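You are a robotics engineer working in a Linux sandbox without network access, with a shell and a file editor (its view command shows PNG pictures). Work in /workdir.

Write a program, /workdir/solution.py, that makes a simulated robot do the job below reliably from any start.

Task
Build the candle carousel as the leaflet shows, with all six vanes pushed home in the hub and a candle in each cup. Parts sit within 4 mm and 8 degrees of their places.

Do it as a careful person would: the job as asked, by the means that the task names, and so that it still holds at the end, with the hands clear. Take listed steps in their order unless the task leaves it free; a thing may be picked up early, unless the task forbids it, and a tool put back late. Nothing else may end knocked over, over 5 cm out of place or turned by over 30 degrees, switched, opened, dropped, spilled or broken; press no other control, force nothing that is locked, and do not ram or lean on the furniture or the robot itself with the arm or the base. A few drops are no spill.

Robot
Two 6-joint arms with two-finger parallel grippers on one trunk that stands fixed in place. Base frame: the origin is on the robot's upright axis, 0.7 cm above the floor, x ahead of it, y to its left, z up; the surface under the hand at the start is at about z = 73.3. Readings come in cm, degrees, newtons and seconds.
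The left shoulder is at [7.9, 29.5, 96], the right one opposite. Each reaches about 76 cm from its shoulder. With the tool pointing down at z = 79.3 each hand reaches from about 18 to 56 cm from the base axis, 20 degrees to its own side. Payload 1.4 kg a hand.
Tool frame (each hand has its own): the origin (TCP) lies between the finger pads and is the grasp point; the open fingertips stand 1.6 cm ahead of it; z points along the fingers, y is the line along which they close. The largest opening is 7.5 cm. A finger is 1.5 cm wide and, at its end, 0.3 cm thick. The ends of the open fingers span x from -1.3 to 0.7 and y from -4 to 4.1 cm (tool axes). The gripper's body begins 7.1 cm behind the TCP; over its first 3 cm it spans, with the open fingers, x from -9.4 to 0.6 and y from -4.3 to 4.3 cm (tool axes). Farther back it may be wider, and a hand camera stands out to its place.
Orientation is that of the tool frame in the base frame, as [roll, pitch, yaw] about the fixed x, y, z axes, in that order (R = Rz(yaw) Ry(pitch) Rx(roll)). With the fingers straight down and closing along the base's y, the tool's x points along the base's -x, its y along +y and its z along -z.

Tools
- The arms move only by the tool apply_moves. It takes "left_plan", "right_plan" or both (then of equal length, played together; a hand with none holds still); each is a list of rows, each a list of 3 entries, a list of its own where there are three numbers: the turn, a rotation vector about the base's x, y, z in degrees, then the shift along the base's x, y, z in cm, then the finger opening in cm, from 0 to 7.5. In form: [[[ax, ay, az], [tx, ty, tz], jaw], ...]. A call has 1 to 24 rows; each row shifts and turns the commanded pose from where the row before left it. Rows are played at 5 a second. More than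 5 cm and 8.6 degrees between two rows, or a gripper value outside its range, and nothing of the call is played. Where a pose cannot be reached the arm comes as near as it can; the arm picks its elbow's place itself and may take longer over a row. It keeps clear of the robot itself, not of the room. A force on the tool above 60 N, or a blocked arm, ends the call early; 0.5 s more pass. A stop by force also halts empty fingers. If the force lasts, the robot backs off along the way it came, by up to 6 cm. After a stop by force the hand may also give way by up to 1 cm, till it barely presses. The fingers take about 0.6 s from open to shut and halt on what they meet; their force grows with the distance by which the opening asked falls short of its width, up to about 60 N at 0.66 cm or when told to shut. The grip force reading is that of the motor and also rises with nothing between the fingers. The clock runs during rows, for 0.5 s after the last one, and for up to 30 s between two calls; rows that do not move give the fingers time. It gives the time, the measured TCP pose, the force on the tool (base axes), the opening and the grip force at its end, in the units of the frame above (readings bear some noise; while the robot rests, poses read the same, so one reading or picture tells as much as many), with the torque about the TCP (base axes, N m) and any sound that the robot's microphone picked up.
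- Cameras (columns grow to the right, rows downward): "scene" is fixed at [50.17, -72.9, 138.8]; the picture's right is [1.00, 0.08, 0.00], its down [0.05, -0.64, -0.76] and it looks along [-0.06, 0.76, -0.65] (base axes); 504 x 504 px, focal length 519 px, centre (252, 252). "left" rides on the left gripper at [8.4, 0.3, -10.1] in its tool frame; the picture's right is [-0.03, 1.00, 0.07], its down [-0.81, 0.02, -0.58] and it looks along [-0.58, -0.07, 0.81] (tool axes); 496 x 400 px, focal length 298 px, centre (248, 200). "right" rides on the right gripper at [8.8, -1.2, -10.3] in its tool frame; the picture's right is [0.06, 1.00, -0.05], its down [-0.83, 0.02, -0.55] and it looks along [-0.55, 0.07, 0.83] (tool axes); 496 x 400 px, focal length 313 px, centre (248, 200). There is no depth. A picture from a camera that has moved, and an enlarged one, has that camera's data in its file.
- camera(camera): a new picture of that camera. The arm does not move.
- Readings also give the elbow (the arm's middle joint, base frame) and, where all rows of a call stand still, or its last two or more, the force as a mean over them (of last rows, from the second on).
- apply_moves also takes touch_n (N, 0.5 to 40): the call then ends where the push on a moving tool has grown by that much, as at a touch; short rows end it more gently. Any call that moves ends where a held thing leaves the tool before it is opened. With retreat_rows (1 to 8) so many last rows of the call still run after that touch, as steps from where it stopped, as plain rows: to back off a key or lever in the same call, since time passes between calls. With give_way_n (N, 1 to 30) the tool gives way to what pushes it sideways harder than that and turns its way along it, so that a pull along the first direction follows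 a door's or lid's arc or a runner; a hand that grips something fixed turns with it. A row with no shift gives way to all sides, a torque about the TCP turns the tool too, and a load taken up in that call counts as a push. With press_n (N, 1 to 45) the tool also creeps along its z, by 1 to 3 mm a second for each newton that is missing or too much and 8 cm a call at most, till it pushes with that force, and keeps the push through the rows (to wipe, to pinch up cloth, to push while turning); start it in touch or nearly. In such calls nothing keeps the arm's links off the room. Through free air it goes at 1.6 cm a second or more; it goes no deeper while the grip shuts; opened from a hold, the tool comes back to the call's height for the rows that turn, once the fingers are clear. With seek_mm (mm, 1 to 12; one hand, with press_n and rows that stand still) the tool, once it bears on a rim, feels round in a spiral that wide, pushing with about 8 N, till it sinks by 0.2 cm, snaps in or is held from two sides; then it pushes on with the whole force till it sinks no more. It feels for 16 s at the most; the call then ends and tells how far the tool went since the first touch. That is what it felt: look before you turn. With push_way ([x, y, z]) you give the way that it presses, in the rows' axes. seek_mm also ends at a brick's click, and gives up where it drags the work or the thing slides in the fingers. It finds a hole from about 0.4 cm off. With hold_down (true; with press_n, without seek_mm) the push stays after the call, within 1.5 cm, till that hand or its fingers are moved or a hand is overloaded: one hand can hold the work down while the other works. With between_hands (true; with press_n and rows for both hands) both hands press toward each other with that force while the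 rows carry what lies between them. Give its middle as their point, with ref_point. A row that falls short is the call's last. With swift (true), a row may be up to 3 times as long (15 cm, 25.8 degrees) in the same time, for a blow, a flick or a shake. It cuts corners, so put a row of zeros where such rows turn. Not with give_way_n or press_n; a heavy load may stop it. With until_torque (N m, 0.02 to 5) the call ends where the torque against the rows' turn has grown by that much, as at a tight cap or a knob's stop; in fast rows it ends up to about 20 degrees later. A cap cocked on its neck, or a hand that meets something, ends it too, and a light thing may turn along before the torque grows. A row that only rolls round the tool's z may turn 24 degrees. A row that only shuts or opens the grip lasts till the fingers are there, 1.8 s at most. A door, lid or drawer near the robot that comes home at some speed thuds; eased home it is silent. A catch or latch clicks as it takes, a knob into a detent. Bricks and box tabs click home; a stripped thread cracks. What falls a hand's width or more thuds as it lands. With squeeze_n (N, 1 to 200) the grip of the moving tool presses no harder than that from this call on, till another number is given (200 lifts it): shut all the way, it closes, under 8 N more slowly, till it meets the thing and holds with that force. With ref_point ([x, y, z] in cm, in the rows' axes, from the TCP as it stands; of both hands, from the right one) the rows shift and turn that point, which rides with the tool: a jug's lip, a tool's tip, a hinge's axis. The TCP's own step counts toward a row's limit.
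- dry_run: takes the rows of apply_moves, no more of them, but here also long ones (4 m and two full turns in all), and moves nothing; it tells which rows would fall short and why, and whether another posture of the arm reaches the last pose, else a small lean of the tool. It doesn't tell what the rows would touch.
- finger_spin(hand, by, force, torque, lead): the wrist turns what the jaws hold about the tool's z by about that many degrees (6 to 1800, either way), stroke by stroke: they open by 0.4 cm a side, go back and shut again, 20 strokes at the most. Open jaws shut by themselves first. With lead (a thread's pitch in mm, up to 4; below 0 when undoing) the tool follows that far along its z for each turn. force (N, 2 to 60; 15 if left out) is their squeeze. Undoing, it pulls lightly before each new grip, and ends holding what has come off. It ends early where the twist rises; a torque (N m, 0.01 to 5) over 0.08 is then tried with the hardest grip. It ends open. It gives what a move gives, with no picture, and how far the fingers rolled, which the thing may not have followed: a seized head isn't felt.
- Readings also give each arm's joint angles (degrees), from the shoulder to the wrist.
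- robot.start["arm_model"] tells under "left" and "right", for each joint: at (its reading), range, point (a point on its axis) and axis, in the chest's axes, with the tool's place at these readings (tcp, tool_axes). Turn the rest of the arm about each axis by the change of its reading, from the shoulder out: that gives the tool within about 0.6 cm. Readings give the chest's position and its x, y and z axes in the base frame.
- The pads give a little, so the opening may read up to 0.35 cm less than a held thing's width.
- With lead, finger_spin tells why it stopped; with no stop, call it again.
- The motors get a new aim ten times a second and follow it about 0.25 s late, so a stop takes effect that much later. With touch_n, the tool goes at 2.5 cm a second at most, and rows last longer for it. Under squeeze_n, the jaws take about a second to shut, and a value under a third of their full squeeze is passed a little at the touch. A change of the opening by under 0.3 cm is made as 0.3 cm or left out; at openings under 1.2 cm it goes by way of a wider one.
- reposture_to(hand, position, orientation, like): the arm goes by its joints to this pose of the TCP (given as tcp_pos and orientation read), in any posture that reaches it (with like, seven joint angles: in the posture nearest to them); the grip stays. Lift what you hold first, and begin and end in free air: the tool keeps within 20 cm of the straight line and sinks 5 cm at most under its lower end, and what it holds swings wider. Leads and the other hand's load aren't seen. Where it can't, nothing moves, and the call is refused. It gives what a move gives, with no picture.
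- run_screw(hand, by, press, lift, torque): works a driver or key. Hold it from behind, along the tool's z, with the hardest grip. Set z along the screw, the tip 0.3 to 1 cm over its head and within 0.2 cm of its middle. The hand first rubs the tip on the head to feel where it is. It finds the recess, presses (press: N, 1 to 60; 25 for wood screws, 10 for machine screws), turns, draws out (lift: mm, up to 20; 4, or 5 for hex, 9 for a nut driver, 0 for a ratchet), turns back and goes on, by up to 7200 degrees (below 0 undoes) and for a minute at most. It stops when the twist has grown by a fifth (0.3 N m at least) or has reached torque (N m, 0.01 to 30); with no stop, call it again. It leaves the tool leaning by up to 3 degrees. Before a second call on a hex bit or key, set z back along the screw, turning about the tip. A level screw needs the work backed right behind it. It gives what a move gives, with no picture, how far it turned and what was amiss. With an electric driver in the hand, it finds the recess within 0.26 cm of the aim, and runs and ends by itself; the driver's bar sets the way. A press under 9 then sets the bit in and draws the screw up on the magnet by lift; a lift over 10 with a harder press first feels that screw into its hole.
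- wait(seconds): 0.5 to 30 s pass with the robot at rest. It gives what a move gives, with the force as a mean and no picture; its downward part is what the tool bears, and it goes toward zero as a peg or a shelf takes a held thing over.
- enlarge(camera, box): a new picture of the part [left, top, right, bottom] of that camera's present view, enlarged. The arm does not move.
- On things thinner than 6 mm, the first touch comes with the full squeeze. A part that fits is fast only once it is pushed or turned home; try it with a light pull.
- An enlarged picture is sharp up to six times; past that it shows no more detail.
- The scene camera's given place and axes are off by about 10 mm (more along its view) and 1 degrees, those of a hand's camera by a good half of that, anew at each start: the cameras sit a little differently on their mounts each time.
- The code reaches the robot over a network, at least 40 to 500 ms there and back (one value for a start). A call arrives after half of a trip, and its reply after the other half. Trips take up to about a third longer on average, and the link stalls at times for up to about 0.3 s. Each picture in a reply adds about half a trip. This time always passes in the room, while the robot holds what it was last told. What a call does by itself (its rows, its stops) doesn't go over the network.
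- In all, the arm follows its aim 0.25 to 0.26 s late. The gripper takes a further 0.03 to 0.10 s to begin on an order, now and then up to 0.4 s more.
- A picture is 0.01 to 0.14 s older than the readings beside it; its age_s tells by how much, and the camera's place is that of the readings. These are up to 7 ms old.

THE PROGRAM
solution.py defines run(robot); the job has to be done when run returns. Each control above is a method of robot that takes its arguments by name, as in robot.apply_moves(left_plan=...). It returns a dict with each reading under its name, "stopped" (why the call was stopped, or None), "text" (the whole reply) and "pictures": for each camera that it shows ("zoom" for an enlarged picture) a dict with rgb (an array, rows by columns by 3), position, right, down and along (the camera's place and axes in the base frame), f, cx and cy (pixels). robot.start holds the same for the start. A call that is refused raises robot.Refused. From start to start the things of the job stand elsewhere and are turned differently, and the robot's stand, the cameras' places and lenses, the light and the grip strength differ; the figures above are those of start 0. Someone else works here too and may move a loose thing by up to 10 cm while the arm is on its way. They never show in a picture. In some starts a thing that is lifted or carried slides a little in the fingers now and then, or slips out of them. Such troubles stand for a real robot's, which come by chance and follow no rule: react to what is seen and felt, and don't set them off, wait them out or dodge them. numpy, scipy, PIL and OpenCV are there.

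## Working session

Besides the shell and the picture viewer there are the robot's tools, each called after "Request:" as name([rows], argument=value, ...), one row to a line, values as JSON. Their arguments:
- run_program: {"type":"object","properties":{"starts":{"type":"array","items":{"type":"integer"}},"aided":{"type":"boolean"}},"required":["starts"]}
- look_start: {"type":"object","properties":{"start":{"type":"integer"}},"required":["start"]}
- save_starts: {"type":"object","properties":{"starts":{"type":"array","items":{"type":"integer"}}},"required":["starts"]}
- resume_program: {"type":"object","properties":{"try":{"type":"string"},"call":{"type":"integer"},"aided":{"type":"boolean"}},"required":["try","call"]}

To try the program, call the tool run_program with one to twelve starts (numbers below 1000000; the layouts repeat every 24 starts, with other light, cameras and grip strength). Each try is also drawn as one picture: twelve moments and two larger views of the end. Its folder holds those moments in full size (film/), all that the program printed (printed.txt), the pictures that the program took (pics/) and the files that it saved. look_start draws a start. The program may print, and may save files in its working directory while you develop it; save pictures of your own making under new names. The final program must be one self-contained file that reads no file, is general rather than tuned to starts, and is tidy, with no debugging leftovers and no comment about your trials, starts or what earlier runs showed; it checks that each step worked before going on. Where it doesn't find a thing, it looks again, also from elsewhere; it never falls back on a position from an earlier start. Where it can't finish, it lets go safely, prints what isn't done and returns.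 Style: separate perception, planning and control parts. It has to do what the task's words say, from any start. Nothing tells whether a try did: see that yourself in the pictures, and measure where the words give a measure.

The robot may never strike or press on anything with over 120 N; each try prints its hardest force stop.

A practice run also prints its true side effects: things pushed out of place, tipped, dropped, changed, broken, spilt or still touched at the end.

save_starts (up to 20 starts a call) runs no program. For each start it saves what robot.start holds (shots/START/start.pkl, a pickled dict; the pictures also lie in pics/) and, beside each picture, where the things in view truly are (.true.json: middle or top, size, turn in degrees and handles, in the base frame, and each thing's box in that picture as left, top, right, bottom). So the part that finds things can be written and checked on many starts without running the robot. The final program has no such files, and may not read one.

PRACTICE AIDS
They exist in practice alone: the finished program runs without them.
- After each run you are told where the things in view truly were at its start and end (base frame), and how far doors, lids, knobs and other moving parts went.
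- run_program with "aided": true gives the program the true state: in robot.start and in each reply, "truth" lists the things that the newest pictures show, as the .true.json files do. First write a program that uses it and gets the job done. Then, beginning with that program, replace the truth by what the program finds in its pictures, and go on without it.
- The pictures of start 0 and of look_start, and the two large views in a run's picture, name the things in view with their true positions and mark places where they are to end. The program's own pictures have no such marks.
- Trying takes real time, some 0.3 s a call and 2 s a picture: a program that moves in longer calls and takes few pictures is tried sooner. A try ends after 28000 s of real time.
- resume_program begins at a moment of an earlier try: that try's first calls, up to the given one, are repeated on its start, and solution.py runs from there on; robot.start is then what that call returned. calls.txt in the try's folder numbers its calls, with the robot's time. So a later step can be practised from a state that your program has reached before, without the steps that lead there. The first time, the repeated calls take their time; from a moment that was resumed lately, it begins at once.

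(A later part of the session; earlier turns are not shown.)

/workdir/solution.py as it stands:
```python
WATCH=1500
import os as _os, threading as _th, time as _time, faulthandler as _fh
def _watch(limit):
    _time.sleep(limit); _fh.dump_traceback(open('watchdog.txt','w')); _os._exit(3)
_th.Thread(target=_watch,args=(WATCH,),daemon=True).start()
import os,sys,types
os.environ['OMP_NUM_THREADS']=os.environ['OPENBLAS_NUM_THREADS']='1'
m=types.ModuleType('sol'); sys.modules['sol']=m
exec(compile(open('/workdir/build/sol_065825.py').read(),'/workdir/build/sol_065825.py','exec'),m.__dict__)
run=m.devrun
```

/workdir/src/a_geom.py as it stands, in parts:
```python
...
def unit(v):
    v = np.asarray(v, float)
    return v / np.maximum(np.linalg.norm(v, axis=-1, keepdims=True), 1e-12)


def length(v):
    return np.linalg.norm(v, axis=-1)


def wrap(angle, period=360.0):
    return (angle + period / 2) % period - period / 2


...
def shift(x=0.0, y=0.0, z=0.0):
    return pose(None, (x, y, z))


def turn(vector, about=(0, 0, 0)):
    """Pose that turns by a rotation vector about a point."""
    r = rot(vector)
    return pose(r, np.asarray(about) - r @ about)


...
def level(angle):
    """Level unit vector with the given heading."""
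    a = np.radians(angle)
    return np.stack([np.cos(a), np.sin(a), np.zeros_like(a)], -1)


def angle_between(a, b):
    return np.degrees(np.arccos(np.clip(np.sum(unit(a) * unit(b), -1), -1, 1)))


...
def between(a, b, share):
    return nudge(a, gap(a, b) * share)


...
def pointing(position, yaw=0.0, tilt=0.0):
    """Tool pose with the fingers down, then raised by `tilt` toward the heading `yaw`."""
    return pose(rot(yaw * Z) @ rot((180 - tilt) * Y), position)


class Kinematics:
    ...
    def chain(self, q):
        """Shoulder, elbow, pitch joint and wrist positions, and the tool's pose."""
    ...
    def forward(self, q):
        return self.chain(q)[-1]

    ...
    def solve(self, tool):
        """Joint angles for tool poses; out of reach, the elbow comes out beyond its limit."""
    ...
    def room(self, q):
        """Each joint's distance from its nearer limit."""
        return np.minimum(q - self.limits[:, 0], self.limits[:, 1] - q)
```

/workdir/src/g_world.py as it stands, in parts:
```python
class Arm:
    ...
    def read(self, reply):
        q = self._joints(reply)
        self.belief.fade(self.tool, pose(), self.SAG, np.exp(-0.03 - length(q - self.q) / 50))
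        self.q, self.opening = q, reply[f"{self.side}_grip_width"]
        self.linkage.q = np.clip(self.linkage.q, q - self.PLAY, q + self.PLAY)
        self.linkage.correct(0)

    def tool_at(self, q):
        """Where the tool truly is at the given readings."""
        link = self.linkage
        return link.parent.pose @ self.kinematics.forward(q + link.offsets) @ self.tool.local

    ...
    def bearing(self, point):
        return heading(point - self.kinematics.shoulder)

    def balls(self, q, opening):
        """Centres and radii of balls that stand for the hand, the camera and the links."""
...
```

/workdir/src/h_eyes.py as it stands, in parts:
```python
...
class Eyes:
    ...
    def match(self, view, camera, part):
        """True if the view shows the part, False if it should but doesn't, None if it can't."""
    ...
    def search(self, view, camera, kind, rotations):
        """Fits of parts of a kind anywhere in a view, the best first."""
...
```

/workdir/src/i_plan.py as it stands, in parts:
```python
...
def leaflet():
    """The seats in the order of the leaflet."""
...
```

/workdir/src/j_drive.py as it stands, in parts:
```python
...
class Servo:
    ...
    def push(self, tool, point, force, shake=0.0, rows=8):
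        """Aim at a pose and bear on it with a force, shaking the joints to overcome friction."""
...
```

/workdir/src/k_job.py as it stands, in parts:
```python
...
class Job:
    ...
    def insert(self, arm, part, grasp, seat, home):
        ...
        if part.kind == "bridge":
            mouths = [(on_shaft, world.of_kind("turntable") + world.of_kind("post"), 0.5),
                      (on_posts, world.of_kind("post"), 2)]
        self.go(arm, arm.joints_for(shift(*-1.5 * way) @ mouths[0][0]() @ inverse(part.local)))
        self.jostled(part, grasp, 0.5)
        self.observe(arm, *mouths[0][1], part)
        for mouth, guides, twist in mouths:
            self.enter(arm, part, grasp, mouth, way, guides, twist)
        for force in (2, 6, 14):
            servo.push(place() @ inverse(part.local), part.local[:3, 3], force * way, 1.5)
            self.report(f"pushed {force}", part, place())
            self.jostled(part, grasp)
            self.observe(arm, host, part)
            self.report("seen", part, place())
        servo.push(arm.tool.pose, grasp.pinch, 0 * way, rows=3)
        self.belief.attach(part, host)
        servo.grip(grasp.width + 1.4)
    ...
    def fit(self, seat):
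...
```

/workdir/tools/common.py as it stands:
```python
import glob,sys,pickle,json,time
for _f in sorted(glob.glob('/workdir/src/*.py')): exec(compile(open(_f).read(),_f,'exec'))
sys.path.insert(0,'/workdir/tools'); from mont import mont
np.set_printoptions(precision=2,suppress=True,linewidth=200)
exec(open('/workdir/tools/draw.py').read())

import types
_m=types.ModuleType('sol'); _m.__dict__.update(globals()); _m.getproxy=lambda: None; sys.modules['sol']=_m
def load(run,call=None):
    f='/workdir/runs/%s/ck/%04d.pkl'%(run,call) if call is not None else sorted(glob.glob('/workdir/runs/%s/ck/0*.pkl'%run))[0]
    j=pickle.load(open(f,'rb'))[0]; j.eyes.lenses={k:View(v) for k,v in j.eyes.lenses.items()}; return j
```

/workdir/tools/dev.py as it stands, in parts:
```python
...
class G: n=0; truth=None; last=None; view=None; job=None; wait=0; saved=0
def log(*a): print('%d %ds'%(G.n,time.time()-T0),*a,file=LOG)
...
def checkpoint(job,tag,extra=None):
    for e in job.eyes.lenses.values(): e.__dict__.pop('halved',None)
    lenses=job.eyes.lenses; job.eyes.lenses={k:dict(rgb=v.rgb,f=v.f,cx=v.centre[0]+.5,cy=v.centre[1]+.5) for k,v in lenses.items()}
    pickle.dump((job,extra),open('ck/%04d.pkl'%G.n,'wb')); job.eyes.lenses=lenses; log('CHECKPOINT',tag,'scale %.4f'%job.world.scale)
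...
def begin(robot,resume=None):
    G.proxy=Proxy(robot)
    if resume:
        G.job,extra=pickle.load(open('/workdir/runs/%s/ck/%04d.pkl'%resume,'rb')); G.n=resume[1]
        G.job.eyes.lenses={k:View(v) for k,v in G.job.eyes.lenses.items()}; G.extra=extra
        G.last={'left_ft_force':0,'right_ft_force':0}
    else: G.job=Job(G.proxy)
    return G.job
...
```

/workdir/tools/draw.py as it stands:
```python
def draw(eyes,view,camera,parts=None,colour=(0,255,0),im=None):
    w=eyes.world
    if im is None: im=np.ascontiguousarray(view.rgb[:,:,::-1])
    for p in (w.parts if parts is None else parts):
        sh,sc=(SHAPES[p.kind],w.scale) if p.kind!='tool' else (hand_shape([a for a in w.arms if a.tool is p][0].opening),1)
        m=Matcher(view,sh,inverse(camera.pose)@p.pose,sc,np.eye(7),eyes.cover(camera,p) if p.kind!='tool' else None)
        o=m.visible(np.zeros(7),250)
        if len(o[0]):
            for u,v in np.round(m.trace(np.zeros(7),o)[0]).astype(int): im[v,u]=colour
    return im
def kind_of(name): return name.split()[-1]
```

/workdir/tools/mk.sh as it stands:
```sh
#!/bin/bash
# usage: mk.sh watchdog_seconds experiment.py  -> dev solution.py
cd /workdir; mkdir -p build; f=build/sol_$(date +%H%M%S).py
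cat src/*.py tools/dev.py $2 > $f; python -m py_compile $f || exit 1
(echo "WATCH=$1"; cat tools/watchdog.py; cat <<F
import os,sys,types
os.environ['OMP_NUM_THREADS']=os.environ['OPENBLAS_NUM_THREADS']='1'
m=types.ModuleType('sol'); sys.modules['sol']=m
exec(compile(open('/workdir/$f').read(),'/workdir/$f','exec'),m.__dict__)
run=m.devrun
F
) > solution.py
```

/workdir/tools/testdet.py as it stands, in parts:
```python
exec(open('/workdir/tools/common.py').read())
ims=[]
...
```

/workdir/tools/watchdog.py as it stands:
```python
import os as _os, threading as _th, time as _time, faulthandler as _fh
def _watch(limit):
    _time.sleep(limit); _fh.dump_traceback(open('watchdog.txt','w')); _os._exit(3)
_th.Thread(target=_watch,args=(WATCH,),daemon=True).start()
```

```bash
cd /workdir && sed -i 's/for force in (2, 6, 14):/for force in (2, 5):/' src/k_job.py && cat > /tmp/exp.py <<'E'
def experiment(robot):
    j=begin(robot,('015_start5',189)); j.seats[-2:]=leaflet()[-2:]
    for s in j.seats[-2:]:
        j.fit(s); checkpoint(j,'after '+s.name)
    G.proxy.camera(camera='scene'); log([x for x in G.truth if x['name'].split()[-1] in('hub','turntable','bridge','post')])
E
tools/mk.sh 1200 /tmp/exp.py; tail -3 runs/015_start5/calls.txt | cut -c1-200; sed -n '188,191p' runs/015_start5/calls.txt | cut -c1-150
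```

```text
296 431.8 s apply_moves
297 431.9 s enlarge
298 432.4 s enlarge
188 288.2 s enlarge
189 288.5 s enlarge
190 293.2 s apply_moves
191 298.9 s apply_moves
```

Request:
resume_program(try="015_start5", call=189, aided=true)

```text
start 5: the program ran to its end; ended at 371 s after 60 calls; force stops 0; side effects: none; picture: runs/016_start5/film.png
truly, at the start (base frame, cm): carousel turntable middle [46.9, 18.3, 85.4], turned -168.0 degrees; carousel post middle [49.3, 36.3, 84.4], turned -168.0 degrees; carousel post middle [49.7, 30.4, 84.4], turned -115.0 degrees; carousel bridge middle [30.1, 4.9, 76.4], turned 94.0 degrees; vane hub middle [35.2, 18.2, 78.3], turned 178.0 degrees; carousel vane middle [29.7, -17.2, 76.5], turned -84.0 degrees; carousel vane middle [25.2, -3.4, 75.7], turned 83.0 degrees; carousel vane middle [49.0, -16.7, 76.5], turned 107.0 degrees; carousel vane middle [31.6, -32.0, 76.6], turned -60.0 degrees; carousel vane middle [39.5, -36.1, 76.5], turned -84.0 degrees; carousel vane middle [52.6, -35.9, 77.5], turned -92.0 degrees; carousel candle middle [29.5, 42.0, 77.7], turned 107.0 degrees; carousel candle middle [52.3, 38.3, 78.6], turned -155.0 degrees; carousel candle middle [27.3, 15.8, 78.6], turned -37.0 degrees; carousel candle middle [53.9, 28.1, 78.6], turned -73.0 degrees; carousel project board middle [41.8, -0.2, 76.2], turned -86.0 degrees
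truly, at the end (base frame, cm): carousel turntable middle [44.5, 0.0, 87.5], turned 177.0 degrees; carousel post middle [44.1, 7.1, 84.5], turned 164.0 degrees; carousel post middle [44.9, -7.0, 84.5], turned -129.0 degrees; carousel bridge middle [44.5, 0.0, 92.0], turned 93.0 degrees; vane hub middle [32.5, 23.0, 78.3], turned 173.0 degrees; carousel vane middle [29.7, -17.2, 76.5], turned -84.0 degrees; carousel vane middle [49.0, -16.7, 76.5], turned 107.0 degrees; carousel vane middle [31.6, -32.0, 76.6], turned -61.0 degrees; carousel vane middle [39.5, -36.1, 76.5], turned -84.0 degrees; carousel vane middle [52.6, -36.0, 77.4], turned -92.0 degrees; carousel candle middle [29.5, 42.0, 77.7], turned 107.0 degrees; carousel candle middle [52.3, 38.3, 78.6], turned -155.0 degrees; carousel candle middle [27.3, 15.8, 78.6], turned -37.0 degrees; carousel candle middle [53.9, 28.1, 78.6], turned -73.0 degrees; carousel project board middle [41.8, -0.2, 76.2], turned -86.0 degrees; carousel base middle [44.5, 0.0, 77.5], turned -86.0 degrees
                                                                                                                      ~~~^^^^^^^^^^^^^^^^^^^^^
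  File "/workdir/build/sol_071754.py", line 1457, in take
    raise Trouble(f"the {part.kind} is not where it was")
sol.Trouble: the hub is not where it was
```

```bash
cd /workdir; cut -c1-190 runs/016_start5/log.txt | grep -v "see .* True q\(0.9\|1\)" | head -70
```

```text
190 357s    glide left 1 [ 31.51  20.19 109.33] q [-11. -10.  90.  77. -24.  42.] err [ 0.13  0.98  0.07  0.19 -0.21  0.47]
190 357s  TAKE right bridge [30.22  4.56 75.77] cost 6.8 tilt 30 yaw -267 [0.03 0.   1.49]
191 361s    glide right 2 [30.44  3.65 82.25] q [ 53.  26. 111.  16.  17. -37.] err [ 0.05  0.33 -0.21 -0.03  0.28 -0.01]
193 363s    glide right 1 [30.15  4.   78.76] q [ 53.  30. 113.   9.  17. -36.] err [ 0.08  0.16 -0.21  0.06 -0.08  0.08]
194 363s     see right bridge True q0.89 n210 s8 [ 0.11  0.16 -0.08 -0.08  0.02 -0.17]
195 364s    glide right 1 [30.16  3.94 77.29] q [ 53.  32. 114.   6.  17. -36.] err [ 0.21  0.23 -0.57  0.31 -0.04  0.11]
196 365s    steer 1 True 1.7->0.9 [ 0.07  0.08 -0.1  -0.62 -0.43 -0.08]
197 366s     see right bridge True q0.73 n204 s3 [ 0.05 -0.08 -0.02  0.01  0.08  0.3 ]
202 371s    steer 5 True 1.0->0.7 [-0.08 -0.01 -0.07 -0.71  0.14 -0.02]
203 373s    grip 0 2.51 33.9
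204 377s    glide right 1 [29.8   3.87 80.3 ] q [ 53.  28. 112.  12.  18. -36.] err [ 0.04 -0.4  -0.38 -0.05  0.   -0.01]
206 383s    glide right 2 [44.29 -1.19 99.68] q [ 34.  39.  48.  74.  24. -56.] err [ 0.15 -0.2  -0.3  -0.25  0.13  0.16]
207 384s     see right bridge True q0.89 n167 s0 [-0.    0.01 -0.06  0.22 -0.17 -0.2 ]
208 385s     see left turntable True q0.88 n333 s1 [ 0.11  0.12  0.07 -0.08  0.06  0.08]
209 387s    glide right 1 [44.53 -1.1  98.3 ] q [ 34.  38.  51.  70.  24. -55.] err [ 0.09 -0.45 -1.05  0.44  0.14  0.12]
210 389s    steer 1 True 2.7->0.8 [ 0.01  0.08  0.22  0.08 -0.31 -0.01]
212 390s     see left turntable True q0.89 n332 s0 [-0.    0.   -0.01  0.01  0.02  0.03]
213 392s    steer 1 True 1.7->0.4 [ 0.03  0.03 -0.5  -0.21 -0.36 -0.1 ]
214 394s    glide right 1 [44.48 -0.89 98.87] q [ 34.  38.  51.  70.  25. -55.] err [ 0.1   0.31 -0.1   0.1  -0.1   0.  ]
214 394s   * bridge at 0.25 [-0.04  0.01  0.47  0.29  0.4   0.13] base [-0.15 -0.16] F [0.5, -1.3, 1.2] [-2.2, -1.7, -1.1]
216 395s     see left turntable True q0.87 n332 s0 [-0.   -0.01 -0.01  0.   -0.01  0.03]
216 396s    steer 0 True 0.9->0.9 [ 0.04  0.05 -0.47 -0.26 -0.44 -0.15]
217 398s    glide right 1 [44.5  -0.91 98.2 ] q [ 34.  39.  51.  70.  25. -55.] err [ 0.    0.18 -0.2   0.1   0.    0.  ]
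217 398s   * bridge at -0.4 [-0.05 -0.05 -0.2  -0.2   1.11  0.14] base [-0.16 -0.16] F [0.3, -2.0, 1.3] [-6.3, -3.6, -4.6]
219 403s     see right turntable True q0.78 n46 s3 [-0.1  -0.01  0.07  0.04  0.73 -0.54]
219 403s     see right bridge True q0.86 n167 s0 [ 0.   -0.    0.02  0.   -0.06 -0.16]
220 404s     see left turntable True q0.81 n317 s38 [-0.09  0.    0.06  0.04 -0.6   0.87]
220 404s   * bridge shaken [-0.2  -0.43 -1.55 -1.54  1.86 -0.4 ] base [-0.14 -0.16] F [-0.1, -0.4, 2.0] [2.5, 0.4, 0.6]
221 408s    glide right 1 [44.55 -1.01 94.18] q [ 34.  36.  64.  59.  24. -55.] err [ 0.13 -0.92  0.25 -0.33 -0.11  0.02]
222 410s    steer 1 True 2.0->0.4 [-0.04  0.09  0.01  0.12 -0.22  0.12]
223 410s     see right post None q1.00 n12 s0 [-0.01 -0.05 -0.   -0.08  0.13 -0.05]
225 413s    steer 1 True 2.2->0.5 [-0.06 -0.01 -0.66 -0.16 -0.38  0.02]
226 415s    glide right 1 [44.57 -0.9  94.73] q [ 34.  36.  64.  59.  25. -55.] err [0.   0.52 0.   0.   0.   0.  ]
226 415s   * bridge at 0.25 [ 0.06  0.01  0.67  0.16  0.37 -0.02] base [-0.13 -0.16] F [-0.5, -0.1, 0.9] [-1.1, -0.5, -1.0]
228 417s    steer 0 True 1.1->1.1 [-0.08  0.01 -0.69 -0.13 -0.39  0.02]
229 420s    glide right 1 [44.54 -0.95 93.89] q [ 34.  37.  64.  59.  25. -55.] err [ 0.1   0.15 -0.1   0.    0.    0.  ]
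229 420s   * bridge at -0.4 [-0.   -0.07 -0.19 -0.48  1.31 -0.02] base [-0.13 -0.16] F [0.0, 0.4, 0.5] [1.5, 0.8, 0.0]
231 427s     see right post None q0.50 n14 s3 [ 0.44 -0.04  0.02 -0.07 -1.02  0.43]
232 428s   * bridge shaken [-0.09 -0.32 -1.23 -0.81  1.4   0.01] base [-0.05 -0.31] F [0.1, -0.6, 1.8] [-1.8, -1.7, -1.8]
233 436s   * bridge pushed 2 [-0.14 -0.3  -0.05 -0.21  0.48 -0.24] base [-0.05 -0.31] F [0.3, -0.3, 2.1] [0.2, -0.8, 0.9]
235 438s   * bridge seen [-0.25 -0.33  0.06 -0.23  0.35 -0.27] base [-0.06 -0.2 ] F [0.3, -0.3, 2.1] [0.2, -0.8, 0.9]
236 447s   * bridge pushed 5 [-0.15 -0.18  0.05 -0.01  0.34 -0.22] base [-0.06 -0.2 ] F [-0.1, -0.6, 1.6] [-3.9, -1.4, 2.4]
238 449s   * bridge seen [-0.14 -0.17  0.03 -0.03  0.26 -0.21] base [-0.07 -0.19] F [-0.1, -0.6, 1.6] [-3.9, -1.4, 2.4]
240 456s    grip 3.95 3.91 0.0
241 458s    glide right 1 [44.36 -1.13 98.07] q [ 34.  35.  57.  66.  24. -55.] err [ 0.04  0.37 -0.29  0.27  0.    0.09]
243 459s   * bridge released [-0.03 -0.07  0.02  0.01  0.77 -0.07] base [-0.12 -0.13] F [0.0, -0.1, 1.8] [-3.8, -2.6, -2.8]
243 459s CHECKPOINT after the bridge scale 1.0239
244 461s    glide left 1 [ 29.78  22.64 109.12] q [ -0. -19. 101.  73. -36.  50.] err [ 0.05  1.08 -0.1  -0.13 -0.04 -0.21]
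244 461s  TAKE right hub [35.29 17.93 77.81] cost 3.6 tilt 25 yaw 57 [-0.15  0.    1.03]
245 465s   TEXT None ['right hand out of reach, approached as far as the arm can: row 22 (row 22: the arm would meet the other arm; short by 0.8 cm and 0.0 degrees)']
246 466s    glide right 3 [34.18 15.64 89.87] q [61. 47. 56. 46. -3.  3.] err [ 0.25  8.31 -4.95 -2.67 -0.11 -0.05]
248 470s    glide right 1 [34.3  16.32 86.68] q [61. 49. 60. 40. -2.  3.] err [ 0.09  8.81 -5.67 -1.55 -0.06 -0.1 ]
249 471s     see right hub False q0.04 n276 s1 [ 0.    0.04  0.02  0.01 -0.04  0.05]
249 471s Traceback (most recent call last):
  File "/workdir/build/sol_071754.py", line 1655, in devrun
    try: experiment(robot)
         ~~~~~~~~~~^^^^^^^
  File "/workdir/build/sol_071754.py", line 1661, in experiment
    j.fit(s); checkpoint(j,'after '+s.name)
    ~~~~~^^^
  File "/workdir/build/sol_071754.py", line 1568, in fit
    self.take(arm, part, grasp)
    ~~~~~~~~~^^^^^^^^^^^^^^^^^^
  File "/workdir/build/sol_071754.py", line 1598, in <lambda>
    new=lambda *a,**k: f(old,*a,**k)
                       ~^^^^^^^^^^^^
  File "/workdir/build/sol_071754.py", line 1632, in _
    T=part.pose@g.local; log(' TAKE',arm.side,part.kind,s.world.middle(part),'cost %.1f'%g.cost,'tilt %.0f'%angle_between(T[:3,2],-Z),'yaw %.0f'%(heading(T[:3,1])-90),g.pinch); return old(s,
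                                                                                                                                                                                        ~~~^^^
  File "/workdir/build/sol_071754.py", line 1457, in take
```

```bash
cd /workdir && cat > /tmp/exp.py <<'E'
def experiment(robot):
    j=begin(robot); w=j.world; L,R=w.arms; rng=np.random.default_rng(0); out=[]
    def row(a,b):
        g=gap(a,b); return [g[3:].tolist(),g[:3].tolist(),2.0]
    def path(a,b,n): return [row(between(a,b,i/n),between(a,b,(i+1)/n)) for i in range(n)]
    L0,R0=(a.kinematics.forward(a.q) for a in w.arms)
    ok=lambda a,T: a.kinematics.room(a.kinematics.solve(T)).min()>6
    for k in range(200000):
        if len(out)>=450: break
        c=np.array([rng.uniform(32,52),rng.uniform(-5,18),rng.uniform(85,105)])
        TL=pointing(c,L.bearing(c)+rng.uniform(-50,50),rng.uniform(0,90))@turn(rng.uniform(-100,100)*Z*(k%2))
        d=c+rng.normal(0,1,3)*(2 if k%3 else 8)
        TR=pointing(d,R.bearing(d)+rng.uniform(-50,50),rng.uniform(0,90))@turn(rng.uniform(-100,100)*Z*(k%5<2))
        TS=shift(*np.array([rng.uniform(-6,3),-22,rng.uniform(-6,4)]))@TR
        if not all(ok(L,between(L0,TL,s)) and ok(R,between(R0,TS,s)) and ok(R,between(TS,TR,s)) for s in (1,.25,.5,.75)): continue
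        try: r=robot.dry_run(left_plan=[row(L0,TL),row(TL,TL)],right_plan=[row(R0,TS),row(TS,TR)])['text']
        except robot.Refused as e: r='REF '+str(e)
        out.append((TL,TS,TR,r))
    pickle.dump((out,w),open('probe.pkl','wb'))
    for o in out[:6]: log(o[3])
    # does reposture_to set the commanded pose?
    T=pointing((35,30,100),0,20); s=j.servos[L]
    r=G.proxy.reposture_to(hand='left',position=T[:3,3].tolist(),orientation=Rotation.from_matrix(T[:3,:3]).as_euler('xyz',degrees=True).tolist(),like=list(robot.start['left_joint angles']))
    log(r['text']); L.read(r); s.sent=T; q=L.kinematics.solve(T); log(q-L.q)
    s.push(L.tool_at(q),np.zeros(3),0*Z,1.5); log(q-L.q)
    r=G.proxy.reposture_to(hand='left',position=T[:3,3].tolist(),orientation=Rotation.from_matrix(T[:3,:3]).as_euler('xyz',degrees=True).tolist(),like=list(r['left_joint angles']))
    log(r['text']); L.read(r); log(q-L.q)
    s.push(L.tool_at(q),np.zeros(3),0*Z,1.5); log(q-L.q)
E
tools/mk.sh 900 /tmp/exp.py
```

```text
(no output)
```

Request:
run_program(starts=[5], aided=true)

```text
start 5: the program ran to its end; ended at 68 s after 454 calls; force stops 0; side effects: none; picture: runs/017_start5/film.png
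truly, at the start (base frame, cm): carousel turntable middle [46.9, 18.3, 85.4], turned -168.0 degrees; carousel post middle [49.3, 36.3, 84.4], turned -168.0 degrees; carousel post middle [49.7, 30.4, 84.4], turned -115.0 degrees; carousel bridge middle [30.1, 4.9, 76.4], turned 94.0 degrees; vane hub middle [35.2, 18.2, 78.3], turned 178.0 degrees; carousel vane middle [29.7, -17.2, 76.5], turned -84.0 degrees; carousel vane middle [25.2, -3.4, 75.7], turned 83.0 degrees; carousel vane middle [49.0, -16.7, 76.5], turned 107.0 degrees; carousel vane middle [31.6, -32.0, 76.6], turned -60.0 degrees; carousel vane middle [39.5, -36.1, 76.5], turned -84.0 degrees; carousel vane middle [52.6, -35.9, 77.5], turned -92.0 degrees; carousel candle middle [29.5, 42.0, 77.7], turned 107.0 degrees; carousel candle middle [52.3, 38.3, 78.6], turned -155.0 degrees; carousel candle middle [27.3, 15.8, 78.6], turned -37.0 degrees; carousel candle middle [53.9, 28.1, 78.6], turned -73.0 degrees; carousel project board middle [41.8, -0.2, 76.2], turned -86.0 degrees
truly, at the end (base frame, cm): carousel turntable middle [46.9, 18.3, 85.4], turned -168.0 degrees; carousel post middle [49.3, 36.3, 84.4], turned -168.0 degrees; carousel post middle [49.7, 30.4, 84.4], turned -115.0 degrees; carousel bridge middle [30.1, 4.9, 76.4], turned 94.0 degrees; vane hub middle [35.2, 18.2, 78.3], turned 178.0 degrees; carousel vane middle [29.7, -17.2, 76.5], turned -84.0 degrees; carousel vane middle [25.2, -3.4, 75.7], turned 83.0 degrees; carousel vane middle [49.0, -16.7, 76.5], turned 107.0 degrees; carousel vane middle [31.6, -32.0, 76.6], turned -60.0 degrees; carousel vane middle [39.5, -36.1, 76.5], turned -84.0 degrees; carousel vane middle [52.6, -35.9, 77.5], turned -92.0 degrees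; carousel candle middle [29.5, 42.0, 77.7], turned 107.0 degrees; carousel candle middle [52.3, 38.3, 78.6], turned -155.0 degrees; carousel candle middle [27.3, 15.8, 78.6], turned -37.0 degrees; carousel candle middle [53.9, 28.1, 78.6], turned -73.0 degrees; carousel project board middle [41.8, -0.2, 76.2], turned -86.0 degrees
```

```bash
cd /workdir && grep -v "^left_\|^right_\|^chest" runs/017_start5/log.txt | cut -c1-400 | head -40
```

```text
0 85s right hand would fall short: row 2 (row 2: the arm would meet the other arm; short by 0.4 cm and 0.0 degrees; another posture of the arm reaches the last pose)
0 85s every row is in reach
0 85s right hand would fall short: row 2 (row 2: the arm would meet the other arm; short by 18.5 cm and 0.0 degrees; another posture of the arm reaches the last pose)
0 85s right hand would fall short: row 2 (row 2: the arm would meet the other arm; short by 1.8 cm and 0.0 degrees; another posture of the arm reaches the last pose)
0 85s right hand would fall short: row 2 (row 2: the arm would meet the other arm; short by 8.2 cm and 0.0 degrees; another posture of the arm reaches the last pose)
0 85s every row is in reach
1 86s time_s: 61.9
1 86s [-0.21 -0.46  0.96 -1.2   0.3  -2.71]
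2 88s [-0.21 -0.36 -0.54 -0.3   0.2  -0.21]
3 88s time_s: 65.1
3 88s [-0.11 -0.36 -0.54 -0.3   0.2  -0.21]
4 90s [-0.01 -0.26 -0.14 -0.3   0.1  -0.11]
4 90s END cpu 4 wait 5
```

```bash
cd /workdir && cat > /tmp/t.py <<'E'
exec(open('/workdir/tools/common.py').read())
import re,collections
out,w=pickle.load(open('/workdir/runs/017_start5/probe.pkl','rb')); L,R=w.arms
print(collections.Counter(re.sub(r'[\d.]+ (cm|deg)','',o[3])[:150] for o in out).most_common(12))
data=[]
for TL,TS,TR,r in out:
    if r.startswith('every'): data.append((TL,TR,0,TS))
    else:
        m=re.match(r'right hand would fall short: row 2 \(row 2: the arm would meet the other arm; short by ([\d.]+) cm and 0.0',r)
        if m and 'left' not in r: data.append((TL,between(TR,TS,float(m[1])/length(TR[:3,3]-TS[:3,3])),1,TS))
print(len(data),sum(d[2] for d in data))
pickle.dump(data,open('/tmp/selfcol.pkl','wb'))
res=[]
for TL,TR,b,TS in data:
    (a,ra),(c,rc)=L.balls(L.kinematics.solve(TL),2),R.balls(R.kinematics.solve(TR),2)
    D=length(a[:,None]-c)-ra[:,None]-rc; i,k=np.unravel_index(D.argmin(),D.shape)
    res.append((b,D.min(),length(TL[:3,3]-TR[:3,3]),angle_between(TL[:3,2],TR[:3,2])))
res=np.array(res)
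for b in (0,1): print(b,np.percentile(res[res[:,0]==b,1:],[0,5,25,50,75,95,100],axis=0).T)
E
timeout 100 python /tmp/t.py
```

```text
[('right hand would fall short: row 2 (row 2: the arm would meet the other arm; short by  and rees; another posture of the arm reaches the last pose)', 224), ('every row is in reach', 219), ("left hand would fall short: row 1, 2 (row 1: the arm would meet the robot's body; short by  and rees; another posture of the arm reaches the last pose", 2), ("right hand would fall short: row 1 (row 1: the arm would meet the robot's body; short by  and rees; another posture of the arm reaches the last pose)", 2), ("right hand would fall short: row 1, 2 (row 1: the arm would meet the robot's body; short by  and rees; another posture of the arm reaches the last pos", 2), ('left hand would fall short: row 1, 2 (row 1: the arm would meet the other arm; short by  and rees; another posture of the arm reaches the last pose)\nr', 1)]
443 224
0 [[ -5.19  -2.62  -2.    -0.71   0.31   9.06  16.74]
 [  0.41   1.52   2.63   3.62   6.62  18.95  24.55]
 [ 15.1   38.17  61.36  74.38  90.59 120.45 146.37]]
1 [[ -4.5   -3.57  -2.25  -1.56   0.4    3.96   7.82]
 [  0.54   2.36   5.1    8.05  12.11  19.44  27.25]
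 [  3.21  14.35  33.32  46.58  60.9   83.88 150.12]]
```

```bash
cd /workdir && cat > /tmp/t.py <<'E'
exec(open('/workdir/tools/common.py').read())
from scipy.optimize import least_squares
out,w=pickle.load(open('/workdir/runs/017_start5/probe.pkl','rb')); L,R=w.arms
data=pickle.load(open('/tmp/selfcol.pkl','rb')); B=np.array([d[2] for d in data])>0
C=[a.kinematics.chain(a.kinematics.solve(np.array([d[i] for d in data]))) for i,a in enumerate(w.arms)]
s=np.linspace(0,1,13)[None,:,None]
def segs(c,p,cam):
    sh,el,pi,wr,T=c; t=lambda v: T[:,:3,3]+T[:,:3,:3]@np.array(v)
    S=[(sh,el,p[0]),(el,pi,p[1]),(pi,wr,p[2]),(t((p[3],0,p[4])),t((p[5],0,p[6])),p[7]),(t((p[8],0,p[9])),t((p[10],0,p[11])),p[12])]
    return np.concatenate([a[:,None]+(b-a)[:,None]*s for a,b,r in S],1),np.repeat([r for a,b,r in S],13)
def D(p,full=False):
    (a,ra),(b,rb)=segs(C[0],p,0),segs(C[1],p,0)
    d=(length(a[:,:,None]-b[:,None])-ra[:,None]-rb).reshape(len(a),-1)
    return (d.min(1),d.argmin(1)//65//13,d.argmin(1)%65//13) if full else d.min(1)
def f(p): d=D(p); return np.where(B,d,np.minimum(d,0))
for p0 in ([6,6,6,-4.4,-16,-4,-8,5,0,-10,8,-10,2],[6,6,6,-4.4,-16,0,-8,5,-2,-6,0,-3,2],[6,6,6,0,-16,0,-8,6,-8,-8,0,-8,3]):
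    r=least_squares(f,p0,loss='soft_l1',f_scale=0.2,max_nfev=60); e=f(r.x); print(r.x,r.cost,np.percentile(e[B],[0,5,25,50,75,95,100]),e[~B].min())
    import collections; d,i,k=D(r.x,True); print(collections.Counter(zip(i[B].tolist(),k[B].tolist())))
E
timeout 400 python /tmp/t.py
```

```text
[  6.62   7.76   6.73  -3.93 -16.4   -2.1   -6.59   3.13   1.18  -6.61  10.37 -10.72  -1.88] 68.60462805794832 [-5.06 -2.31 -0.72  0.15  1.49  5.39  7.36] -3.905688047515314
Counter({(2, 2): 102, (3, 3): 42, (3, 2): 17, (2, 3): 12, (2, 1): 12, (4, 2): 10, (1, 2): 9, (1, 1): 7, (2, 4): 4, (3, 1): 4, (4, 3): 3, (0, 2): 1, (1, 3): 1})
[  6.91   7.8    6.43  -6.36 -12.22  -1.82  -8.38   3.23   6.66  -9.04  -3.82   1.     0.33] 62.639842565724116 [-4.47 -1.82 -0.48  0.15  1.45  5.09  7.85] -3.309522934796581
Counter({(2, 2): 60, (4, 3): 27, (3, 3): 23, (3, 4): 19, (4, 4): 14, (2, 3): 14, (4, 2): 12, (1, 1): 12, (2, 1): 12, (3, 2): 11, (1, 2): 7, (2, 4): 5, (4, 1): 4, (1, 3): 2, (0, 2): 1, (1, 4): 1})
[ 6.83  7.78  6.52  5.71 -3.73  3.07 -1.74  1.21 -8.13 -3.96  3.13 -8.94  0.48] 63.52258069503653 [-4.65 -1.99 -0.49  0.29  1.43  4.94  7.46] -3.488920941836021
Counter({(2, 2): 87, (2, 4): 23, (4, 4): 23, (4, 2): 16, (3, 4): 13, (2, 1): 13, (1, 1): 11, (3, 2): 9, (3, 3): 8, (1, 2): 8, (4, 3): 4, (2, 3): 2, (3, 1): 2, (1, 4): 2, (0, 2): 1, (1, 3): 1, (4, 1): 1})
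```

```bash
cd /workdir && cat > /tmp/t.py <<'E'
exec(open('/workdir/tools/common.py').read())
out,w=pickle.load(open('/workdir/runs/017_start5/probe.pkl','rb')); L,R=w.arms
data=pickle.load(open('/tmp/selfcol.pkl','rb')); B=np.array([d[2] for d in data])>0
C=[a.kinematics.chain(a.kinematics.solve(np.array([d[i] for d in data]))) for i,a in enumerate(w.arms)]
s=np.linspace(0,1,13)[None,:,None]
def segs(c):
    sh,el,pi,wr,T=c; t=lambda v: T[:,:3,3]+T[:,:3,:3]@np.array(v)
    return {k:a[:,None]+(b-a)[:,None]*s for k,(a,b) in dict(up=(sh,el),fore=(el,pi),link=(pi,wr),body=(wr,t((-4.4,0,-8))),rack=(t((-8,0,-8)),t((-1,0,-8))),fing=(t((-3,0,-6)),t((0,0,1))),cam=(t((0,0,-11)),t((8.6,0,-10.5))),wt=(wr,t((0,0,0)))).items()}
A,Bb=segs(C[0]),segs(C[1]); K=list(A)
for i,a in enumerate(K):
    for b in K[i:]:
        d=np.minimum(length(A[a][:,:,None]-Bb[b][:,None]).min((1,2)),length(A[b][:,:,None]-Bb[a][:,None]).min((1,2)))
        print(a,b,'free',np.sort(d[~B])[[0,2,5,10]].round(1),'bound',np.percentile(d[B],[0,2,10,25,50,75]).round(1))
sh=[length(d[1][:3,3]-d[3][:3,3]) for d in data if d[2]]
import re
v=[(float(re.search(r'short by ([\d.]+)',o[3])[1])/length(o[1][:3,3]-o[2][:3,3])) for o in out if o[3].startswith('right hand would fall short: row 2 ')]
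print(np.sort(v).round(3)[::3])
E
timeout 400 python /tmp/t.py
```

```text
up up free [32.6 37.7 38.6 39.7] bound [32.9 38.7 40.8 43.4 45.8 50.1]
up fore free [18.3 22.5 24.6 25.8] bound [17.  23.7 29.  32.1 35.1 37.4]
up link free [16.2 18.9 21.8 23.3] bound [13.3 22.7 27.7 31.1 34.3 36.6]
up body free [16.2 18.9 21.8 23.3] bound [13.3 22.2 27.7 30.9 34.3 36.9]
up rack free [19.5 21.3 21.9 23.7] bound [16.1 24.8 28.7 31.3 34.9 37.7]
up fing free [22.1 24.1 25.3 26.3] bound [17.9 24.7 31.  33.6 37.1 39.5]
up cam free [17.7 19.1 23.9 25.3] bound [15.8 23.5 28.6 32.2 35.8 38.5]
up wt free [16.2 18.9 21.8 23.3] bound [13.3 22.7 27.8 30.8 34.3 36.7]
fore fore free [14.8 16.  17.7 18.4] bound [12.8 15.1 16.6 18.  20.2 23.6]
fore link free [11.8 13.5 14.4 15.3] bound [12.3 13.5 14.8 15.7 17.  19.7]
fore body free [11.8 13.  13.5 14.3] bound [11.1 12.8 14.5 15.4 16.3 17.9]
fore rack free [10.1 10.9 11.4 12.6] bound [ 8.4 10.8 13.3 14.8 16.2 17.5]
fore fing free [10.5 12.7 14.2 16.1] bound [ 7.  12.  16.2 17.9 19.3 20.3]
fore cam free [10.3 12.9 13.6 14.1] bound [10.1 11.6 13.7 16.3 19.  20.6]
fore wt free [10.9 13.  13.5 14.6] bound [ 7.9 12.6 14.5 15.4 16.5 18.3]
link link free [ 9.6 11.7 12.9 13.6] bound [ 8.4 10.7 12.3 13.  14.5 17.2]
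link body free [ 9.1  9.7 10.4 10.8] bound [ 8.3  9.1 10.1 11.1 12.1 13.4]
link rack free [7.  7.3 7.6 8.1] bound [ 5.6  6.3  7.7  9.2 10.6 12.4]
link fing free [ 7.3  8.7  9.  10.8] bound [ 6.   7.9 10.7 11.9 12.9 14.2]
link cam free [4.7 6.7 7.8 8.6] bound [ 3.9  5.5  8.1 11.2 14.4 16. ]
link wt free [ 7.8  8.6  9.3 10.8] bound [ 6.9  8.4 10.1 11.6 12.8 13.5]
body body free [3.5 4.6 5.6 6.1] bound [ 3.   4.   5.6  7.2  9.4 11.9]
body rack free [2.  3.2 3.6 4.4] bound [ 1.   2.2  3.6  5.4  7.5 10.2]
body fing free [2.4 2.6 3.1 4.1] bound [ 2.3  2.6  4.7  6.1  7.8 10.3]
body cam free [0.6 2.3 2.9 4.4] bound [ 1.5  2.2  5.1  7.7  9.9 12.9]
body wt free [2.5 2.8 3.5 4.6] bound [ 1.6  2.9  5.   6.4  8.1 10.3]
rack rack free [1.7 2.3 2.9 3.8] bound [ 0.4  1.1  2.6  4.8  7.1 10. ]
rack fing free [0.7 2.3 2.7 3.5] bound [1.1 1.8 3.8 5.  6.8 9. ]
rack cam free [0.3 1.  1.9 2.5] bound [ 0.6  1.5  4.6  6.4  8.8 11.2]
rack wt free [1.7 1.8 2.8 3.5] bound [0.5 1.8 3.9 5.2 6.9 8.8]
fing fing free [0.1 0.2 0.3 0.3] bound [ 0.2  0.5  1.7  3.6  6.7 10.3]
fing cam free [2.4 3.2 3.5 4.4] bound [ 0.5  2.2  6.1  7.9  9.4 12.2]
fing wt free [0.1 0.4 0.4 0.5] bound [0.5 0.8 1.7 3.6 6.8 9.8]
cam cam free [0.9 1.5 4.8 6.2] bound [ 1.7  3.4  6.9 10.  13.2 16.3]
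cam wt free [2.2 2.9 3.8 4.3] bound [ 0.8  2.5  4.7  7.4  9.9 12.4]
wt wt free [0.3 0.5 0.5 0.7] bound [ 0.5  1.4  2.2  4.2  7.1 10.4]
[0.01 0.03 0.03 0.04 0.04 0.04 0.05 0.05 0.06 0.06 0.07 0.08 0.08 0.08 0.1  0.11 0.12 0.12 0.13 0.14 0.14 0.15 0.15 0.16 0.16 0.17 0.19 0.2  0.21 0.22 0.22 0.23 0.23 0.24 0.25 0.25 0.27 0.28 0.29
 0.29 0.3  0.31 0.31 0.33 0.34 0.34 0.34 0.35 0.36 0.36 0.36 0.37 0.37 0.38 0.39 0.4  0.41 0.42 0.43 0.45 0.46 0.49 0.5  0.51 0.53 0.54 0.56 0.58 0.6  0.62 0.63 0.67 0.75 0.82 0.89]
```

```bash
cd /workdir && cat > /tmp/t.py <<'E'
exec(open('/workdir/tools/common.py').read())
from scipy.optimize import least_squares
out,w=pickle.load(open('/workdir/runs/017_start5/probe.pkl','rb')); L,R=w.arms
data=pickle.load(open('/tmp/selfcol.pkl','rb')); B=np.array([d[2] for d in data])>0
def frames(i):
    a=w.arms[i]; q=a.kinematics.solve(np.array([d[i] for d in data])); sh,el,pi,wr,T=a.kinematics.chain(q)
    side=level(q[:,0]+90); F=[]
    for o,z in ((pi,unit(pi-el)),(wr,unit(wr-pi))): F.append((o,np.stack([np.cross(side,z),side,z],-1)))
    n=np.cross(side,unit(wr-pi)); z=T[:,:3,2]; F.append((wr,np.stack([n,np.cross(z,n),z],-1))); F.append((wr,T[:,:3,:3])); return F
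F=[frames(0),frames(1)]
own=[0,0,1,1,2,2,3,3]
def D(p,m,soft):
    p=p.reshape(-1,4); c=[np.stack([F[i][k][0]+F[i][k][1]@(b[:3]*(1,m if i else 1,1)) for k,b in zip(own,p)],1) for i in (0,1)]
    d=(length(c[0][:,:,None]-c[1][:,None])-p[:,3:]-p[:,3]).reshape(len(B),-1)
    return -soft*np.log(np.exp(-d/soft).sum(1)) if soft else d.min(1)
rng=np.random.default_rng(int(sys.argv[1]))
for m in (1,-1,1,-1):
    p=np.array([[0,0,-8,5],[0,0,0,5],[0,0,-5,5],[0,0,0,5],[0,0,0,5],[0,0,4,4],[0,0,8,2],[4,0,8,2]],float); p[:,:3]+=rng.normal(0,2,(8,3)); p=p.ravel(); p0=p.copy()
    for soft in (1,0.3,0):
        def f(p): d=D(p,m,soft); return np.r_[np.where(B,d,np.minimum(d,0)),0.02*(p-p0)]
        r=least_squares(f,p,loss='soft_l1',f_scale=0.3,max_nfev=40); p=r.x
    e=f(p)[:len(B)]; print(m,round(r.cost,1),np.percentile(e[B],[0,5,25,50,75,95,100]),e[~B].min(),p.reshape(-1,4).round(1).tolist())
E
OMP_NUM_THREADS=1 timeout 400 python /tmp/t.py 0
```

```text
1 36.4 [-3.02 -1.05 -0.26 -0.    0.58  2.03  4.59] -2.5567597051816247 [[-3.5, -3.6, -11.0, 2.2], [-3.9, 0.5, -1.4, 6.6], [2.1, -0.2, 3.0, 3.0], [-6.9, 0.3, -0.0, 3.6], [-4.1, 12.0, -11.3, -3.0], [-2.0, -5.0, 9.8, 1.9], [-0.4, 5.0, 14.2, 1.4], [16.8, 0.5, 8.9, 0.1]]
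-1 31.3 [-2.08 -1.11 -0.3   0.07  0.38  1.95  5.99] -0.8601655132472055 [[-1.6, -3.1, -19.7, 5.5], [-2.3, 2.6, -0.2, 8.4], [-1.2, 6.6, -17.1, 13.2], [1.4, 0.2, 1.0, 3.5], [-6.7, 0.1, 0.4, 3.6], [-2.7, -6.3, 11.5, 1.2], [6.1, 3.1, 12.0, 2.0], [0.8, 3.0, 14.7, 0.7]]
1 35.3 [-2.45 -0.96 -0.26  0.06  0.56  1.97  6.49] -1.0589169474039837 [[0.0, -3.4, -17.9, 4.3], [-4.8, 0.3, 0.7, 6.7], [-6.2, -0.2, -0.1, 3.9], [0.7, 0.2, -0.6, 4.2], [0.9, -6.9, 11.4, 1.3], [2.6, 1.8, 6.5, 0.9], [6.4, 2.3, 12.8, 1.4], [-3.1, 1.9, 14.0, 1.1]]
-1 32.7 [-3.01 -1.19 -0.26  0.06  0.57  1.7   5.39] -1.4345147691084916 [[-2.9, -5.1, -3.5, 1.5], [-6.7, -2.0, 3.9, 3.7], [-9.4, 11.8, -23.0, 13.1], [-2.6, 1.2, -2.3, 6.6], [-5.9, -1.9, 8.1, 1.0], [0.9, -6.6, 14.6, 1.2], [-0.9, 7.1, 12.9, 1.5], [6.9, 2.0, 14.1, 1.5]]
```

```bash
cd /workdir && ls runs/015_start5 runs/015_start5/film; cat runs/015_start5/printed.txt | tail -5; cat > /tmp/t.py <<'E'
exec(open('/workdir/tools/common.py').read())
o=[]
for s in range(24):
    t=[x for f in glob.glob(f'/workdir/shots/{s}/pics/*.true.json') for x in json.load(open(f))['things']]
    b=[x for x in t if 'board' in x['name']]
    if b: b=b[0]; c=np.array(b['centre'])+2.95*level(wrap(b['yaw']+90,180)); o.append('%d:(%.0f,%.0f,%.0f)'%(s,*c[:2],wrap(b['yaw']+90,180)-90))
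print(' '.join(o))
E
timeout 100 python /tmp/t.py; cat tools/testdet.py | head -30
```

```text
runs/015_start5:
calls.txt
ck
film
film.png
log.txt
o
pics
printed.txt
solution.py

runs/015_start5/film:
00_0s.png
01_35s.png
02_54s.png
03_82s.png
04_104s.png
05_131s.png
06_158s.png
07_205s.png
08_243s.png
09_302s.png
10_356s.png
11_433s.png
                          ~~~~~^^^
  File "/workdir/build/sol_065825.py", line 1565, in fit
    raise Trouble(f"no way to grasp {seat.name}")
sol.Trouble: no way to grasp the hub

0:(50,7,-85) 2:(48,-7,-94) 3:(56,-5,-95) 4:(46,14,-84) 5:(45,0,-86) 7:(50,12,-85) 8:(51,0,-86) 13:(47,8,-96) 14:(49,-1,-88) 18:(53,8,-90) 19:(45,3,-87) 20:(52,5,-86) 21:(46,7,-92) 22:(57,2,-96) 23:(45,8,-90)
exec(open('/workdir/tools/common.py').read())
ims=[]
for st in map(int,sys.argv[1:]):
    d=pickle.load(open(f'shots/{st}/start.pkl','rb'))
    class R: start=d
    w=World(d); e=Eyes(R,w); p=d['pictures']['scene']; t=time.time()
    v=View(dict(rgb=cv2.resize(p['rgb'],None,fx=2,fy=2,interpolation=cv2.INTER_CUBIC),f=2*p['f'],cx=2*p['cx'],cy=2*p['cy']))
    log={}; s0=e.search
    def s(view,cam,kind,r):
        f=s0(view,cam,kind,r); log[kind]=[round(x.merit,2) for x in f]; return f
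    ms=[]; u0=e._unexplained
    def u(c,k,f):
        r=u0(c,k,f)
        if r: ms.append('%s%d'%(k[:2],f.merit*100))
        return r
    e._unexplained=u
    e.discover(v,w.overview)
    th=[x for f in glob.glob(f'shots/{st}/pics/*.true.json') for x in json.load(open(f))['things']]
    err=[]
    for q in w.parts:
        c=[np.array(x['centre'])-w.middle(q) for x in th if kind_of(x['name'])==q.kind]
        if c: err.append((q.kind,min(c,key=length)))
    m=np.median([x[1] for x in err],0) if err else 0
    print(st,'%.0fs'%(time.time()-t),len(w.parts),'scale %.3f'%w.scale,m,'bad',[(k,float(round(length(x-m),1))) for k,x in err if length(x-m)>1.5],' '.join(ms),'missing',[k for k in LOOKS for _ in range(LOOKS[k].count-len(w.of_kind(k)))])
    ims.append(draw(e,v,w.overview))
cv2.imwrite('v/a.png',mont(ims[:2],2))
```

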